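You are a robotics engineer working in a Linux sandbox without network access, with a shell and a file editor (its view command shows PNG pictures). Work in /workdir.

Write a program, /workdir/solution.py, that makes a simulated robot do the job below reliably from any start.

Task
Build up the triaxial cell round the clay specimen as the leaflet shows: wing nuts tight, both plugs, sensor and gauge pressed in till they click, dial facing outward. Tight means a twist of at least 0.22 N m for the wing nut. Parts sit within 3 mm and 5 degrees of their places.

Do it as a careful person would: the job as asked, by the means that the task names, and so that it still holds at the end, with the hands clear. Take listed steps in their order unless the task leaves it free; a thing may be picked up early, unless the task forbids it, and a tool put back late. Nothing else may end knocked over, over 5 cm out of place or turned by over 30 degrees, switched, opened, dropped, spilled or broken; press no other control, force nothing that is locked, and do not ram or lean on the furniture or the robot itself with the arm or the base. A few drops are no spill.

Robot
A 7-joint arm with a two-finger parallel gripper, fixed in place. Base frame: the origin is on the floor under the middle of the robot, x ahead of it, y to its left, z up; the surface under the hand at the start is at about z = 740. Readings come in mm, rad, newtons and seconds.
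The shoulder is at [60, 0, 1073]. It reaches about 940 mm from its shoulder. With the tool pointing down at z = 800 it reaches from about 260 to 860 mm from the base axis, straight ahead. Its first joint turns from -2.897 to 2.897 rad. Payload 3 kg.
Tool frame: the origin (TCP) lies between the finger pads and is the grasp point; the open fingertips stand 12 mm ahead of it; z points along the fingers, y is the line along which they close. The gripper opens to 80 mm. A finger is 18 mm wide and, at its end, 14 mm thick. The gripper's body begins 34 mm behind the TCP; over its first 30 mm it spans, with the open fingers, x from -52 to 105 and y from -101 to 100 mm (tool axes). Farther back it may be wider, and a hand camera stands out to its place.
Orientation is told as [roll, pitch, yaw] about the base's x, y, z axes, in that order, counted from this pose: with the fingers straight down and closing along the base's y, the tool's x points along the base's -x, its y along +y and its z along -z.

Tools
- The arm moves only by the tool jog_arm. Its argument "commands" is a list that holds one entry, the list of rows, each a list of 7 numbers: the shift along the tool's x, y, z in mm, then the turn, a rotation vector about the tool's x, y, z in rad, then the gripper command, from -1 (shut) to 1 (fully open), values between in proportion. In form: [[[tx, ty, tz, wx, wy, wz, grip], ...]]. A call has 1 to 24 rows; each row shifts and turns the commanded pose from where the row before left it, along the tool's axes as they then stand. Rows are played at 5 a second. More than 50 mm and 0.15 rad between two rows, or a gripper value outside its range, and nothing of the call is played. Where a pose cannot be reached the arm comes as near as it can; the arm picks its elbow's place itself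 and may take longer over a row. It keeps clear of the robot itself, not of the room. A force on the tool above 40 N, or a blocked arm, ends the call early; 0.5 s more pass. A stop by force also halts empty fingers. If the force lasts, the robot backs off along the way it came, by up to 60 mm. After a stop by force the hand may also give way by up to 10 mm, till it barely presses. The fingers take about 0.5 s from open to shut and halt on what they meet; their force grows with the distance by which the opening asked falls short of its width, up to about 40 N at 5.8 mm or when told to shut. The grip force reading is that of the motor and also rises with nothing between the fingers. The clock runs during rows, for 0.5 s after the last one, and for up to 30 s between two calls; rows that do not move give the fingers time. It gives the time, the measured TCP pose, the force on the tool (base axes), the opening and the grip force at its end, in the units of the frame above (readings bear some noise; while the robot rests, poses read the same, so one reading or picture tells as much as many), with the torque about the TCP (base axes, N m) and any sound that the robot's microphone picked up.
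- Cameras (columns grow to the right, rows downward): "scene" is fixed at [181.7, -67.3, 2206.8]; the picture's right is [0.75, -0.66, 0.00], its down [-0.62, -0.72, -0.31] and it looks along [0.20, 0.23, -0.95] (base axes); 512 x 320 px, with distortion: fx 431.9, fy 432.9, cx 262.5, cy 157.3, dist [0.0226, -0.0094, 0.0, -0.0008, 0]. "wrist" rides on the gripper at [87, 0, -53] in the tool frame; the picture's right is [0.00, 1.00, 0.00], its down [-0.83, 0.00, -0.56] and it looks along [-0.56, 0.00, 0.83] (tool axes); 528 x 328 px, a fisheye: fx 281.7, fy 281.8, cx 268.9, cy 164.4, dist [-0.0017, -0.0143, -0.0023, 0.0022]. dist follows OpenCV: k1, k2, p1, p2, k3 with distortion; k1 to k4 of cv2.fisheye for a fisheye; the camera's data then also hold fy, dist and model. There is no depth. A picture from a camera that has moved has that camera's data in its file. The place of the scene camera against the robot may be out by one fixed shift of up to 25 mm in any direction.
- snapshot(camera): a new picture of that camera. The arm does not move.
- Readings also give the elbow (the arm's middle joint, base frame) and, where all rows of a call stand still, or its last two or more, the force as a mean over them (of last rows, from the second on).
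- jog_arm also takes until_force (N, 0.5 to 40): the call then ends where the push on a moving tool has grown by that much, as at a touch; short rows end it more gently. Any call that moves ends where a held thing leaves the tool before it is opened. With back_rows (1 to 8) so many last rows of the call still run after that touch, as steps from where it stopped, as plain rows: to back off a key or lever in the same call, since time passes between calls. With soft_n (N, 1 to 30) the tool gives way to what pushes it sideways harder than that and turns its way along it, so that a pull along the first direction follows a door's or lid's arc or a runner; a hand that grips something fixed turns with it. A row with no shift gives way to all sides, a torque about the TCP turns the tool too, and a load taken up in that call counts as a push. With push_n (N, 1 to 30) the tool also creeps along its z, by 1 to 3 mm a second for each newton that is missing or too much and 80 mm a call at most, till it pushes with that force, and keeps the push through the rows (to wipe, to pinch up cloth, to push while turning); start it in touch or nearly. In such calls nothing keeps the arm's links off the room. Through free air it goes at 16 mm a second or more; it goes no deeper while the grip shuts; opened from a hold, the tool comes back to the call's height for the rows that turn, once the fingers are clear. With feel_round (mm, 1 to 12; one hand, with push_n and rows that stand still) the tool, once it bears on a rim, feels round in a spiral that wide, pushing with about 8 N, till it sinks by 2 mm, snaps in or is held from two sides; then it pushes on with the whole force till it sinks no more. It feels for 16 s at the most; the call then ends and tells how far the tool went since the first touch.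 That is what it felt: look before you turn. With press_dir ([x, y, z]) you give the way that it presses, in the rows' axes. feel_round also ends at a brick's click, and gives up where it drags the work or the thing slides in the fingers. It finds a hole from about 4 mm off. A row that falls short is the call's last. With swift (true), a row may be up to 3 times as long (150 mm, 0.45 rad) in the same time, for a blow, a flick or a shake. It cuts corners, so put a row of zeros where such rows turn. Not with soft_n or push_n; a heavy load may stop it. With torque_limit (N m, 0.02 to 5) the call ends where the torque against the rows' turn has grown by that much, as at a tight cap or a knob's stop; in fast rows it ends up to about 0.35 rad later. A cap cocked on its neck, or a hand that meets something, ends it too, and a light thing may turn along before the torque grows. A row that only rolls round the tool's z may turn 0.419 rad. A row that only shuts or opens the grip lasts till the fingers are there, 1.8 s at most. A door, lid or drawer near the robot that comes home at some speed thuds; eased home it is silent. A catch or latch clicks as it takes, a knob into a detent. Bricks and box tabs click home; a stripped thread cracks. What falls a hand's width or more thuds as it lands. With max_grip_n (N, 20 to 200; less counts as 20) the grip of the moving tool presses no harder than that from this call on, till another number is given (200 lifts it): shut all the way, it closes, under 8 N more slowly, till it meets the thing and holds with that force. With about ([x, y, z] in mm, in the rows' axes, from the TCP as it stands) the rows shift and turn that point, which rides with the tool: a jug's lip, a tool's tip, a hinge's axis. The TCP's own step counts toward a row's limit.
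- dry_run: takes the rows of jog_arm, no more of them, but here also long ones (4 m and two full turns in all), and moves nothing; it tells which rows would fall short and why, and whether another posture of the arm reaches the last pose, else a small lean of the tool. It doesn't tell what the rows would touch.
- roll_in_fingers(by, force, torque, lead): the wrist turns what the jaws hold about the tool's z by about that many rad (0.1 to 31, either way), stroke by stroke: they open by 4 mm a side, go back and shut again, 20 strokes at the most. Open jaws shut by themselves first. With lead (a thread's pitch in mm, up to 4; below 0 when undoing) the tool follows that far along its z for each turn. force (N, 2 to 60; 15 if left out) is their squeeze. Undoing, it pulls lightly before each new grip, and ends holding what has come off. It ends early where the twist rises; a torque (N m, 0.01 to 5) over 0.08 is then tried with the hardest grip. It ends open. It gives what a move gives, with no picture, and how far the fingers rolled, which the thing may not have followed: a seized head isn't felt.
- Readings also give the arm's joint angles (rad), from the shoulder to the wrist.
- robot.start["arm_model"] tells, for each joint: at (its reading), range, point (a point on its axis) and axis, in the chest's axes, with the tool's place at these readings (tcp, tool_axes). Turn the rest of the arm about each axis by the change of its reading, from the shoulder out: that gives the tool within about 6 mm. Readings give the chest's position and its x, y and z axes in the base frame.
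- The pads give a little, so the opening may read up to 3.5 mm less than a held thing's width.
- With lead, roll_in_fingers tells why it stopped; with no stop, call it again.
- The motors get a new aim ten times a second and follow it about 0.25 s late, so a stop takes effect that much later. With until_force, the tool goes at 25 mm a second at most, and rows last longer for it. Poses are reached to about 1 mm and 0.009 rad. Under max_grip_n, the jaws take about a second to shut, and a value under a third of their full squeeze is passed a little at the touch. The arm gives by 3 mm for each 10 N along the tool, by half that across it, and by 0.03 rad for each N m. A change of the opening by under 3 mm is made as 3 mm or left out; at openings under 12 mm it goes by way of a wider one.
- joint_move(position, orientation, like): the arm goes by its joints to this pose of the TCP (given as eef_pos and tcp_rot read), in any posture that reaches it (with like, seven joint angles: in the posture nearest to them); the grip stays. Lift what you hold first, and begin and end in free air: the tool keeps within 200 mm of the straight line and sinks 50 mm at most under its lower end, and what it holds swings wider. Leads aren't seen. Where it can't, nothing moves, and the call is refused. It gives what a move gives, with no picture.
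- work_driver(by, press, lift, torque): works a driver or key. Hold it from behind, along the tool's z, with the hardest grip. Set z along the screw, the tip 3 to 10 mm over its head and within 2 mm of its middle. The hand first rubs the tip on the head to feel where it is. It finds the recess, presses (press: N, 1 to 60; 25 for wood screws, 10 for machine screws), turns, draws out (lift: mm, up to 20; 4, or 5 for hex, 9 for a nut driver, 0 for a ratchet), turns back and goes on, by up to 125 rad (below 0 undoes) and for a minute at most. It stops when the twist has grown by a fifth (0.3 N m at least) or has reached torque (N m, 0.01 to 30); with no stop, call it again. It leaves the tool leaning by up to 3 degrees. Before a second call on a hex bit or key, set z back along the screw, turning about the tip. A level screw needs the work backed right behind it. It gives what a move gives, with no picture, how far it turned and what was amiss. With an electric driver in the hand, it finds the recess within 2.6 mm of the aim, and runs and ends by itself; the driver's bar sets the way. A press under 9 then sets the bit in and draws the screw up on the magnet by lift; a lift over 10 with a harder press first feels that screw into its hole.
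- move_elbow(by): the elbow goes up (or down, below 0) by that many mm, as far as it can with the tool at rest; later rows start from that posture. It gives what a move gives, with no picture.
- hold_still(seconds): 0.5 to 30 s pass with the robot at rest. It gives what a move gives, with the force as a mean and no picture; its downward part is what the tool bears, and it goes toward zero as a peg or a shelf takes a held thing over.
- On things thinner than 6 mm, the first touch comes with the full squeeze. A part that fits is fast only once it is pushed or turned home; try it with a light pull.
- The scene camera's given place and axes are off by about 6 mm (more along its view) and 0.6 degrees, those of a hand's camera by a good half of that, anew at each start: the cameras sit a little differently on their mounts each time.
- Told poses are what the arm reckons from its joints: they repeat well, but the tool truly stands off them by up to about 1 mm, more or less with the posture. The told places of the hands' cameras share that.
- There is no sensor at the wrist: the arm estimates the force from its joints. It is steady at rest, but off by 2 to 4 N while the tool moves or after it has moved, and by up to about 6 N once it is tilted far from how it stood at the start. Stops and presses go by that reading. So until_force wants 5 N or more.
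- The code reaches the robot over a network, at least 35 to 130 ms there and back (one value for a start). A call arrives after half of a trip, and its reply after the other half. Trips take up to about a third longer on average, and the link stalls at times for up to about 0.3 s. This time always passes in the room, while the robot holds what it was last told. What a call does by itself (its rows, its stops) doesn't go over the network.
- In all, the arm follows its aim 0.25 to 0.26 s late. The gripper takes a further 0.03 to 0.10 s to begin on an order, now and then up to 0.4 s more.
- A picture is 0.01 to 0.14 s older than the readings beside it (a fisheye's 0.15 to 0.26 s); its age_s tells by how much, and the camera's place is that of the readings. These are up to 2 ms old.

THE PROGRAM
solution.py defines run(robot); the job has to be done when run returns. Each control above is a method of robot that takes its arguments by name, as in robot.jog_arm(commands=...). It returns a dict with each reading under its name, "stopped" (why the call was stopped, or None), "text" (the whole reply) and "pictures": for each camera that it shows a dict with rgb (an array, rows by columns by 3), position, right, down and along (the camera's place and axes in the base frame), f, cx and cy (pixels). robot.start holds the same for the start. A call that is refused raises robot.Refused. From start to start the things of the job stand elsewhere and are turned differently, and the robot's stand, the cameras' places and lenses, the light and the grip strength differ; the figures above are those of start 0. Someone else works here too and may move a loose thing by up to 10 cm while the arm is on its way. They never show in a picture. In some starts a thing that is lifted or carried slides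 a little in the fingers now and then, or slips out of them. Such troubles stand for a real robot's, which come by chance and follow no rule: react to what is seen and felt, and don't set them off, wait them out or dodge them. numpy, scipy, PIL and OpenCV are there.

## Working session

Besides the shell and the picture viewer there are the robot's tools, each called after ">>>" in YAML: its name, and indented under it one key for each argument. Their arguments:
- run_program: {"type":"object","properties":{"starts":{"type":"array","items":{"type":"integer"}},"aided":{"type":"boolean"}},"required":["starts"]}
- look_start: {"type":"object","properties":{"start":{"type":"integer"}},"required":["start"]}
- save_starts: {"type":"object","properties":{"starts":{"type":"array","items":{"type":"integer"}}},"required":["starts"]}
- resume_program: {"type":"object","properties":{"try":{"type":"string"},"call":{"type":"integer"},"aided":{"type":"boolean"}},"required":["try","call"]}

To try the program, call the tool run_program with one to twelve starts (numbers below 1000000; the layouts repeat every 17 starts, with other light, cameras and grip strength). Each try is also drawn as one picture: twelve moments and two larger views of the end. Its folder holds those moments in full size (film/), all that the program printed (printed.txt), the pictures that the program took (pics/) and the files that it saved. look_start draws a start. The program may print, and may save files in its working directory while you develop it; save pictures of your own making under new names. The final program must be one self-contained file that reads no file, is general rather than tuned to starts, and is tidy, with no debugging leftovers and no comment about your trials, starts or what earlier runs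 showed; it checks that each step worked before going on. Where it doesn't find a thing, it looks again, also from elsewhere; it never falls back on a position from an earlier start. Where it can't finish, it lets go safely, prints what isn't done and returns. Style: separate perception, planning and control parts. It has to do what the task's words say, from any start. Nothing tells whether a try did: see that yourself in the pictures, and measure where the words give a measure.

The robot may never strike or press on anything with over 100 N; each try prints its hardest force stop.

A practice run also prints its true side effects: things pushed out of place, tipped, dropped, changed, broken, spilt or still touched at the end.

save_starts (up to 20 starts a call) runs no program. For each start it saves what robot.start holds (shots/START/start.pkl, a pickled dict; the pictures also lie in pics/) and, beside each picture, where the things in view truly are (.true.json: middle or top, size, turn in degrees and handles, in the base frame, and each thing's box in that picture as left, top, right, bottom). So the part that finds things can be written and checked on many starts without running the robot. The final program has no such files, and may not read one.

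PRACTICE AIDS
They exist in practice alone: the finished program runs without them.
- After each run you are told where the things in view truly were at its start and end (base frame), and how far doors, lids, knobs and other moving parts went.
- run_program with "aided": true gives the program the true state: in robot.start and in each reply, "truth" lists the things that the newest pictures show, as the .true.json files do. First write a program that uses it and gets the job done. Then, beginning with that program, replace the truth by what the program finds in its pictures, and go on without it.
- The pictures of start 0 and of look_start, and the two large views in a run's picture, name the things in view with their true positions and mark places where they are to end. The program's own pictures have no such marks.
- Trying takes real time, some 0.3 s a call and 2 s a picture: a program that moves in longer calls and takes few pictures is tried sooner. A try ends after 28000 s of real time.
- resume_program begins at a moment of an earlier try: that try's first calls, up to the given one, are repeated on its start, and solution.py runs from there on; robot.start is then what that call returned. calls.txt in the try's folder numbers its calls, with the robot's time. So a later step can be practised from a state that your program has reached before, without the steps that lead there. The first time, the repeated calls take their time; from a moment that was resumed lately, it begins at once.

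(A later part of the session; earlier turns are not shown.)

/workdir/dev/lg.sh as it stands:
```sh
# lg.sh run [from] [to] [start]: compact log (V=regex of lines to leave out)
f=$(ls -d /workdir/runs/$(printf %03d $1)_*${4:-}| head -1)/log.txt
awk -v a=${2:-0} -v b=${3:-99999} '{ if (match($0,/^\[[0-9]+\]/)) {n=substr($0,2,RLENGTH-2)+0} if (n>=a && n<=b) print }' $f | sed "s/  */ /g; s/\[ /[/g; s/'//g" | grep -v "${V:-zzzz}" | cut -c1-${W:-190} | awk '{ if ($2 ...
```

```bash
cd /workdir; echo 62; W=170 N=10 bash dev/lg.sh 38 183 225 62; echo 53; V="in hand" W=150 N=34 bash dev/lg.sh 38 700 900 53
```

```text
62

[185] confirm base 0.37 moved [-0.2 0.1 -0. ] 0.001 TB [-0.1 0.4 0.8] t0 y-105
[185] confirm disc 0.55 moved [-0.5 0.7 -0. ] 0.0 TB [1.2 -0.2 -0.5] t0 y153
[185] SITS True [-0.3 0.6 0. ]
[185] CHECKPOINT lower disc t 271.0 cpu 150
[185] PICK specimen [315.1 -107.8 777.9] cost 27 tilt 90 90 -> set None w 38.0 True 49.0
[190] confirm specimen 0.0 moved [0. 0. 0.] 0.0 TB [-0.1 -0.2 0.1] t0 y101
[190] TROUBLE pick the specimen is not where it was
[191] SEEK specimen
[216] adopt specimen [315.1 -107.9 777.9] (array([315. , -107.8, 777.9]), np.float64(0.64), [-0.0, -0.0, 1.0], TB [-0. -0.2 0.1] t0 y101) 
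53
 | L-6.9 [-0.2-0.2]
[710] RUN DOWN True 0.6
[710] SITS True [-0.1 -0.6 0.6]
[710] CHECKPOINT wing nut 3 t 1164.8 cpu 222
[710] PICK nut [41.4 245.6 749.5] cost 40 tilt 50 50 -> set None w 45.6 False 56.6
[715] confirm nut 0.0 moved [0. 0. 0.] 0.0 TB [391.6 56.4 187.5] t0 y-109
[715] TROUBLE pick the nut is not where it was
[716] SEEK nut
[737] adopt nut [106.7 332. 748.2] None TB [326.3 -30. 188.8] t0 y-109
[749] adopt nut [100.9 371.2 748.2] None TB [332.1 -69.2 188.8] t0 y-109
[761] adopt nut [5.6 358.6 748.2] None TB [427.4 -56.6 188.8] t0 y-109
```

```bash
cd /workdir; ls; wc -l src/*; ls tries 2>/dev/null | tail -20
```

```text
dev
pics
runs
shots
solution.py
src
src_ctx7
src_ctx8
start0
    13 src/s00_header.py
   338 src/s10_geometry.py
   153 src/s20_parts.py
    45 src/s25_hand.py
   144 src/s30_picture.py
   262 src/s32_fit.py
   191 src/s34_search.py
   163 src/s36_bench.py
   156 src/s40_arm.py
    77 src/s42_route.py
   138 src/s50_holds.py
   229 src/s52_plan.py
   131 src/s60_control.py
   137 src/s62_scout.py
   247 src/s64_fitter.py
   190 src/s66_job.py
  2614 total
```

```bash
cd /workdir; cat src/s64_fitter.py src/s66_job.py
```

```text
# ============================================================================
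# Control, 3: taking a part and putting it somewhere
# ============================================================================

PITCH, PLAY, TORQUE = 1.25, 0.8, 0.45
ROUND_THE_HUB, OFF_THE_WINGS, PAST_THE_WINGS = 24.0, 34.0, 58.0
LASH, RUN_UP = 0.79, 0.2
PROBES = np.vstack([np.zeros(3), circle(6), 1.9 * circle(12)])


class Fitter(Scout):
    """Carries out transfers. Each end of one is looked at first, and each step is checked by feel."""

    def rise(self):
        """Goes straight up to the travelling height."""
        self.arm.follow([raised(self.arm.aim, self.space().cruise_lack([self.arm.aim], self.carried())[0])], pace=20)

    def lower(self, tool, beyond=0.0, force=5.0):
        """Goes straight down to the pose, or a little beyond it, till something is met. Gives the height that is left."""
        left = self.arm.aim[2, 3] - tool[2, 3]
        if left < 25 or not self.arm.feel(raised(tool, 14), 8.0, 5.0):
            self.arm.feel(raised(tool, -beyond), force, 2.0)
        return self.arm.pose[2, 3] - tool[2, 3]

    def line_up(self, tool, height):
        """Stands the hand so high over the pose. It comes there from above, so that small corrections are not lost."""
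        if self.arm.aim[2, 3] - tool[2, 3] < height + 4:
            self.arm.move(raised(self.arm.aim, tool[2, 3] + height + 4 - self.arm.aim[2, 3]))
        self.arm.move(raised(tool, self.arm.aim[2, 3] - tool[2, 3] - 2), raised(tool, height), pace=25)

    def clear_height(self, tool, least):
        """How high over the pose the hand and its load are clear of everything near them."""
        return max(least, self.space().lack([tool], np.vstack([HAND_POINTS, self.carried()]), 7)[0] + 8)

    def pat(self, tool, opening, force=5.0):
        """Touches down on the pose with empty fingers. Gives how much higher than thought the touch is."""
        self.hover(tool)
        self.arm.set_fingers(opening)
        self.line_up(tool, self.clear_height(tool, 18))
        height = self.lower(tool, 5 + force / 2.5, force)
        self.rise()
        return height

    def feel_height(self, point, force=5.0):
        return self.pat(easiest(self.space(), touching(point), 0), 0, force)

    def sight(self, part, hold, expected):
        """Stands the hand over the part, if a close look shows it where it is expected. Tells whether it does."""
        pictures, merits = [], []
        self.arm.set_fingers(80)
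        self.hover(expected @ hold.pose)
        for nearer in (0, 4):
            pictures.append(self.look())
            merits.append(self.bench.confirm(part, pictures))
            if not merits[-1]:
                raise Missing(f"the {part.kind} is not where it was")
            part.pose = respun(part, expected)
            tool = part.pose @ hold.pose
            distance, angle = gap(expected @ hold.pose, tool)
            if distance > 4 or angle > 0.12 or merits[-1] < 0.6 * merits[0]:
                return False
            self.line_up(tool, self.clear_height(tool, 30) - nearer)
        return True

    def reach_round(self, part, hold, opening):
        self.arm.set_fingers(opening)
        if self.lower(part.pose @ hold.pose) > 2.5:
            raise Trouble(f"something is in the way of the fingers at the {part.kind}")
        if self.arm.reading["stopped"]:
            self.arm.follow([raised(self.arm.aim, 1.2)])

    def pick(self, part, transfer):
        """Takes the part and lifts it. Tells whether it was there to be taken."""
        arm, hold = self.arm, transfer.hold
        if not self.sight(part, hold, transfer.start):
            return False
        self.reach_round(part, hold, transfer.start_opening)
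        if not hold.takes(arm.set_fingers(HELD_FROM_INSIDE.get(part.kind, 0.0), GENTLE.get(part.kind, 200.0))):
            arm.set_fingers(transfer.start_opening)
            raise Missing(f"the fingers did not get the {part.kind}")
        self.arm.load, self.grasp = part, centred(inverse(part.pose) @ arm.pose, hold.pose)
        self.rise()
        return True

    def look_at_load(self):
        """Takes a picture, and corrects the grasp where the part has moved between the pads."""
        picture = self.look()
        if not 4 < self.arm.width < 68:
            raise Slipped("the part slipped out of the fingers")
        self.grasp = inverse(fit_load(picture, self.arm.load.pose @ self.grasp).pose) @ picture.tool
        return picture

    def place(self, stand, pose, opening):
        """Brings the held part to a stand, in this pose, and lets go of it there."""
        part, change, pictures = self.arm.load, LEVEL, []
        self.hover(pose @ self.grasp)
        for nearer in (0, 4):
            pictures.append(self.look_at_load())
            if stand.host and Outline(pictures[-1], stand.host).share > 0.38:
                before = stand.host.pose
                if not self.bench.confirm(stand.host, pictures):
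                    raise Trouble(f"the {stand.host.kind} is not where it was")
                change = stand.host.pose @ inverse(before) @ change
            tool = change @ pose @ self.grasp
            self.line_up(tool, self.clear_height(tool, 20) - nearer)
        with contextlib.suppress(Slipped):
            getattr(self, "put_" + stand.way)(tool)
        part.pose = change @ (pose if stand.way == "screw" else respun(Thing(part.kind, stand.pose), pose))
        part.racked, part.shunned = stand.host is not None and stand.host.kind == "rack", []
        self.let_go(opening)

    def put_back(self, opening):
        """Returns the held part to where it was taken from."""
        part = self.arm.load
        shunned, rack = part.shunned, self.bench.one("rack") if part.racked else None
        self.rise()
        self.place(Stand(part.pose, [LEVEL], "slide" if rack else "lay", rack), part.pose, opening)
        part.shunned = shunned

    def let_go(self, opening):
        inside = self.arm.load.kind in HELD_FROM_INSIDE
        self.arm.load = None
        self.arm.set_fingers(opening if inside else max(opening, self.arm.width + 5))
        self.rise()

    def put_lay(self, tool):
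        self.lower(tool, 5)

    def put_set(self, tool):
        if not -3.5 < self.lower(tool, 5) < 6:
            raise Trouble(f"the {self.arm.load.kind} does not come to rest at its height")
        if self.arm.load.kind == "ring":
            self.arm.follow([raised(self.arm.aim, 1.2)])

    def put_drop(self, tool):
        if self.lower(tool) > 3:
            raise Trouble(f"something is in the way of the {self.arm.load.kind}")

    def probe(self, tool, rim, step, force):
        """Touches down on the pose, and then round it, till the part sinks under the rim, but no deeper than it may."""
        left = 0.0
        for offset in step * PROBES:
            trial = shift(*offset) @ tool
            if offset.any():
                self.line_up(trial, left + 1.5)
            left = self.lower(trial, 6, force)
            if left < -4.5:
                break
            if left < rim or self.arm.load.kind == "nut" and self.caught():
                return
        raise Trouble(f"the {self.arm.load.kind} does not go in")

    def caught(self):
        """Whether the held part resists a light pull."""
        return self.arm.feel(raised(self.arm.aim, 5), 7.0, 2.0)

    def put_slide(self, tool):
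        """Lowers the part into or over its host."""
        kind = self.arm.load.kind
        self.probe(tool, 5.0 if kind in RACKED else 3.5, 1.3, 6.0 if kind in RACKED else 12.0)

    def put_press(self, tool):
        """Finds the socket, and pushes harder and harder till the part is heard to go home."""
        self.arm.heard = ""
        self.probe(tool, 0.5 * RACKED[self.arm.load.kind][1] + 1, 1.0, 6.0)
        for force in (16.0, 26.0, 34.0):
            if not self.arm.clicked:
                self.arm.feel(raised(self.arm.aim, tool[2, 3] - self.arm.aim[2, 3] - 14), force, 1.5)

    def put_screw(self, tool):
        """Feels the height of the rod's end beside the nut's bore, and then finds where the thread takes the nut."""
        beside = tool @ shift(y=6)
        self.line_up(beside, 6)
        rim = self.lower(beside, 5)
        self.line_up(tool, rim + 1.5)
        self.probe(tool, rim - 1.0, 1.3, 5.0)

    def sight_nut(self, nut):
        """Stands the hand over a nut on its rod, square to its wings."""
        for _ in range(5):
            if self.sight(nut, *Planner(self.space(nut), self.bench, nut).upright_hold()):
                return
        raise Trouble("the fingers cannot get at a nut")

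    def at_level(self, height):
        """The tool's present pose, but with the fingertips at this height."""
        return raised(self.arm.aim, height + TIP_AHEAD - self.arm.aim[2, 3])

    @contextlib.contextmanager
    def round_the_hub(self, nut):
        """From over a nut, the fingers go down beside its hub and up to its wings. In the end they stand square again."""
        self.arm.set_fingers(ROUND_THE_HUB)
        if self.lower(self.at_level(self.bench.one("head").pose[2, 3] + HEAD_TOP + 4)) > 2.5:
            raise Trouble("the fingers do not get round a nut")
        self.arm.roll(LASH - RUN_UP, ROUND_THE_HUB, torque_limit=1.5 * TORQUE)
        yield
        self.arm.roll(-LASH, OFF_THE_WINGS)
        nut.pose = frame(nut.pose[:3, 3]) @ turn_z(heading(self.arm.pose[:3, 0]))

    def push_round(self, angle, pace, torque):
        """One stroke on a nut's wings, by this angle at most, or till it takes this torque. Gives how far it went."""
        end = self.kinematics.high[6] - 1.0
        if self.arm.joints[6] > end - min(angle, 1.0):
            self.arm.roll(-math.pi - RUN_UP, PAST_THE_WINGS)
        else:
            self.arm.roll(-RUN_UP, OFF_THE_WINGS)
        stroke = min(angle + RUN_UP, end - self.arm.joints[6])
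        return self.arm.roll(stroke, ROUND_THE_HUB, pace, torque_limit=torque) - RUN_UP

    def run_down(self, nut):
        """Runs a nut down till it is nearly home, which the fingers feel on its hub. Tells whether it is."""
        self.sight_nut(nut)
        for _ in range(5):
            self.arm.set_fingers(12)
            nut.pose = raised(nut.pose, self.lower(self.at_level(nut.pose[2, 3] + HUB_TOP), 10))
            self.arm.follow([raised(self.arm.aim, 2.0)])
            play = nut.pose[2, 3] - self.bench.one("head").pose[2, 3] - HEAD_TOP
            if not PLAY + 0.5 < play < 10.5:
                break
            with self.round_the_hub(nut):
                left = 2 * math.pi * (play - PLAY) / PITCH
                while left > 0.01:
                    left -= self.push_round(left, 0.41, 1.5 * TORQUE)
                    if self.arm.reading["stopped"]:
                        break
            self.arm.move(self.at_level(nut.pose[2, 3] + HUB_TOP + 3))
        self.rise()
        return -1.5 < play <= PLAY + 0.5

    def tighten_nut(self, nut):
        """Turns a nut on slowly, till it has twice withstood the torque at the same place. Tells whether it has."""
        self.sight_nut(nut)
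        stands = 0
        with self.round_the_hub(nut):
            for _ in range(24):
                turned = self.push_round(0.6, 0.035, TORQUE)
                stands = (stands + 1 if turned < 0.12 else 1) if self.arm.reading["stopped"] else 0
                if stands > 1:
                    break
        self.rise()
        return stands > 1


def centred(measured, meant):
    """The grasp as measured, but for what the closing fingers set right: they draw the part to their middle."""
    error = inverse(meant) @ measured
    return meant @ frame(error[:3, 3] * (1, 0, 1)) @ turn(turn_vector(error) * (0, 1, 0))
# ============================================================================
# Control, 4: the job
# ============================================================================

TRIES, AWKWARD = 16, 11.0
STACKED = ("disc", "specimen", "cap")


class Job(Fitter):
    """Works through the leaflet's steps, checks each of them, and sets right what went amiss."""

    def __init__(self, robot):
        super().__init__(robot)
        self.seats, self.tight = leaflet_seats(), False

    def carry(self, part, transfer):
        """Tries one transfer. Tells whether it was made; if not, the hand is empty and clear again."""
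        try:
            try:
                if not self.pick(part, transfer):
                    return False
                self.place(transfer.stand, transfer.end, transfer.end_opening)
                return True
            except (Missing, Slipped):
                raise
            except Trouble:
                part.shunned.append(transfer.start @ transfer.hold.pose)
                place = (transfer.end if self.arm.load else part.pose)[:3, 3]
                if self.arm.load:
                    self.put_back(transfer.start_opening)
                    self.bench.traces += [(None, place)] * (transfer.stand.host is None)
                self.rise()
                self.look_round(place)
        except Missing:
            self.rise()
            self.bench.lose(part)
        except Slipped:
            self.arm.load = None
            self.bench.lose(part, self.arm.pose[:3, 3])
            self.rise()
        return False

    def plan(self, part, goal=None):
        """The next transfer for a part. A nut that has rolled onto one wing would slip, so it is pressed level first."""
        if part.rolled and len(part.shunned) < 3:
            space = self.space(part)
            tool = easiest(space, levelling(part), 28)
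            part.shunned.append(tool)
            if space.grade(tool[None], finger_points(28))[0]:
                with contextlib.suppress(Trouble):
                    self.pat(tool, 28)
                    part.pose = levelled(part)
        return Planner(self.space(part), self.bench, part).first_transfer(goal)

    def set_aside(self, part):
        """Moves a part to an open place on the bench. Tells whether there is a way to do that."""
        for _ in range(4):
            transfer = self.plan(part)
            if transfer is None:
                return False
            if self.carry(part, transfer) or part not in self.bench.things:
                break
        return True

    def clear_the_way(self):
        """Moves aside, while it is easier, the parts that the growing cell would crowd."""
        for part in [thing for thing in self.bench.things if thing.kind in (*RACKED, "nut")]:
            later = Planner(Space(self.kinematics, foreseen(self.bench, self.seats, part)), self.bench, part).access()
            if later > AWKWARD and Planner(self.space(part), self.bench, part).access() < later - 3:
                self.set_aside(part)

    def find(self, kind):
        """A loose part of this kind. One that shows nowhere may lie under a part that is propped up."""
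        if not self.bench.loose(kind):
            for part in [thing for thing in self.bench.things if thing.leaning]:
                self.bench.traces.append((kind, np.r_[part.middle[:2], TABLE_Z]))
                self.set_aside(part)
        return self.bench.loose(kind) or self.seek(kind)

    def fit(self, seat):
        misfits = 0
        for _ in range(TRIES):
            part, goal = self.find(seat.kind), goal_of(seat, self.bench)
            transfer = self.plan(part, goal)
            if transfer is None:
                if not any(map(self.set_aside, blockers(self.kinematics, self.bench, part))):
                    self.look_round(part.middle)
            elif self.carry(part, transfer):
                part.merit += 1
                if transfer.stand is goal:
                    if self.sits(seat, part, 1.6 + 0.4 * misfits):
                        part.fitted, seat.part = True, part
                        return
                    misfits += 1
        raise Trouble(f"the {seat.name} could not be fitted")

    def sits(self, seat, part, slack):
        """Checks a part that has just been let go on its seat, and finishes what is left to do on it."""
        bench = self.bench
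        if part.kind in ("ring", "ball"):
            part.pose = seat.pose(bench)
        if part.kind == "ring":
            return self.press_ring_down()
        if part.kind == "ball":
            return self.feel_height(apply(part.pose, 7 * UP)) > -5 or bench.lose(part)
        if part.kind == "head":
            height = self.feel_height(apply(part.pose, BUSH_TOP * UP))
            part.pose = raised(part.pose, height)
            return abs(height) < 3 or bench.lose(part)
        if part.kind == "nut":
            with contextlib.suppress(Missing):
                return self.run_down(part)
            return bench.lose(part)
        if part.kind in RACKED:
            return self.pressed_home(seat, part)
        if part.kind == "wall":
            bench.confirm(bench.one("base"), [self.look()])
            part.pose = seat.pose(bench)
        if part.kind in STACKED:
            pictures = [self.look()]
            if not bench.confirm(bench.one("base"), pictures) or not bench.confirm(part, pictures):
                return bench.lose(part)
            return gap(part.pose, seat.pose(bench))[0] < slack
        return True

    def press_ring_down(self):
        """The ring may hang on the boss. Open fingers that come down to the boss's top, both ways across, free it."""
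        over = self.bench.one("base").pose @ shift(z=BOSS_TOP + TIP_AHEAD)
        tools = [[over @ turn_z(angle) @ spin @ FINGERS_DOWN for spin in HALF_TURNS] for angle in (0, math.pi / 2)]
        if max(self.pat(easiest(self.space(), pair, 80), 80, 12.0) for pair in tools) > 2.5:
            raise Trouble("the ring does not go down round the boss")
        return True

    def pressed_home(self, seat, part):
        """Feels whether the ram stands at its height. A push fit that has not clicked yet is pressed on its top."""
        top = apply(part.pose, (0, 0, part.shape.skin[:, 2].max()))
        if seat.way == "slide":
            return abs(self.feel_height(top)) < 2.5 or self.bench.lose(part)
        if not self.arm.clicked and self.feel_height(top, 36.0) < -5:
            return self.bench.lose(part)
        return self.arm.clicked

    def tighten(self):
        """Tightens the nuts crosswise."""
        nuts = [seat.part for seat in self.seats if seat.kind == "nut"]
        for _ in range(10):
            try:
                if self.tighten_nut(nuts[0]):
                    nuts.pop(0)
            except Trouble:
                self.rise()
                self.look_round(nuts[0].middle)
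            if not nuts:
                self.tight = True
                return
        raise Trouble("the nuts do not get tight")

    def build(self):
        if not self.bench.things:
            self.survey()
        for seat in self.seats:
            if seat.part:
                continue
            if seat.kind in ("wall", "head"):
                self.clear_the_way()
            if seat.kind == "vent plug" and not self.tight and not CFG.get("only"):
                self.tighten()
            self.fit(seat)

    def withdraw(self):
        """Sets down whatever the hand still holds, and takes the hand up and away."""
        with contextlib.suppress(Trouble):
            if self.arm.load:
                self.lower(raised(self.arm.aim, TABLE_Z - self.arm.aim[2, 3]))
                self.let_go(self.arm.width - 10)
        with contextlib.suppress(Trouble):
            self.rise()
            self.arm.follow([raised(self.arm.aim, 60)])

    def undone(self):
        return [seat.name for seat in self.seats if not seat.part] + ["tightening the nuts"] * (not self.tight)


def run(robot):
    job = Job(robot)
    try:
        job.build()
    except (Trouble, robot.Refused) as trouble:
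        print(f"Stopped: {trouble}. Not done: {', '.join(job.undone())}.")
    job.withdraw()
```

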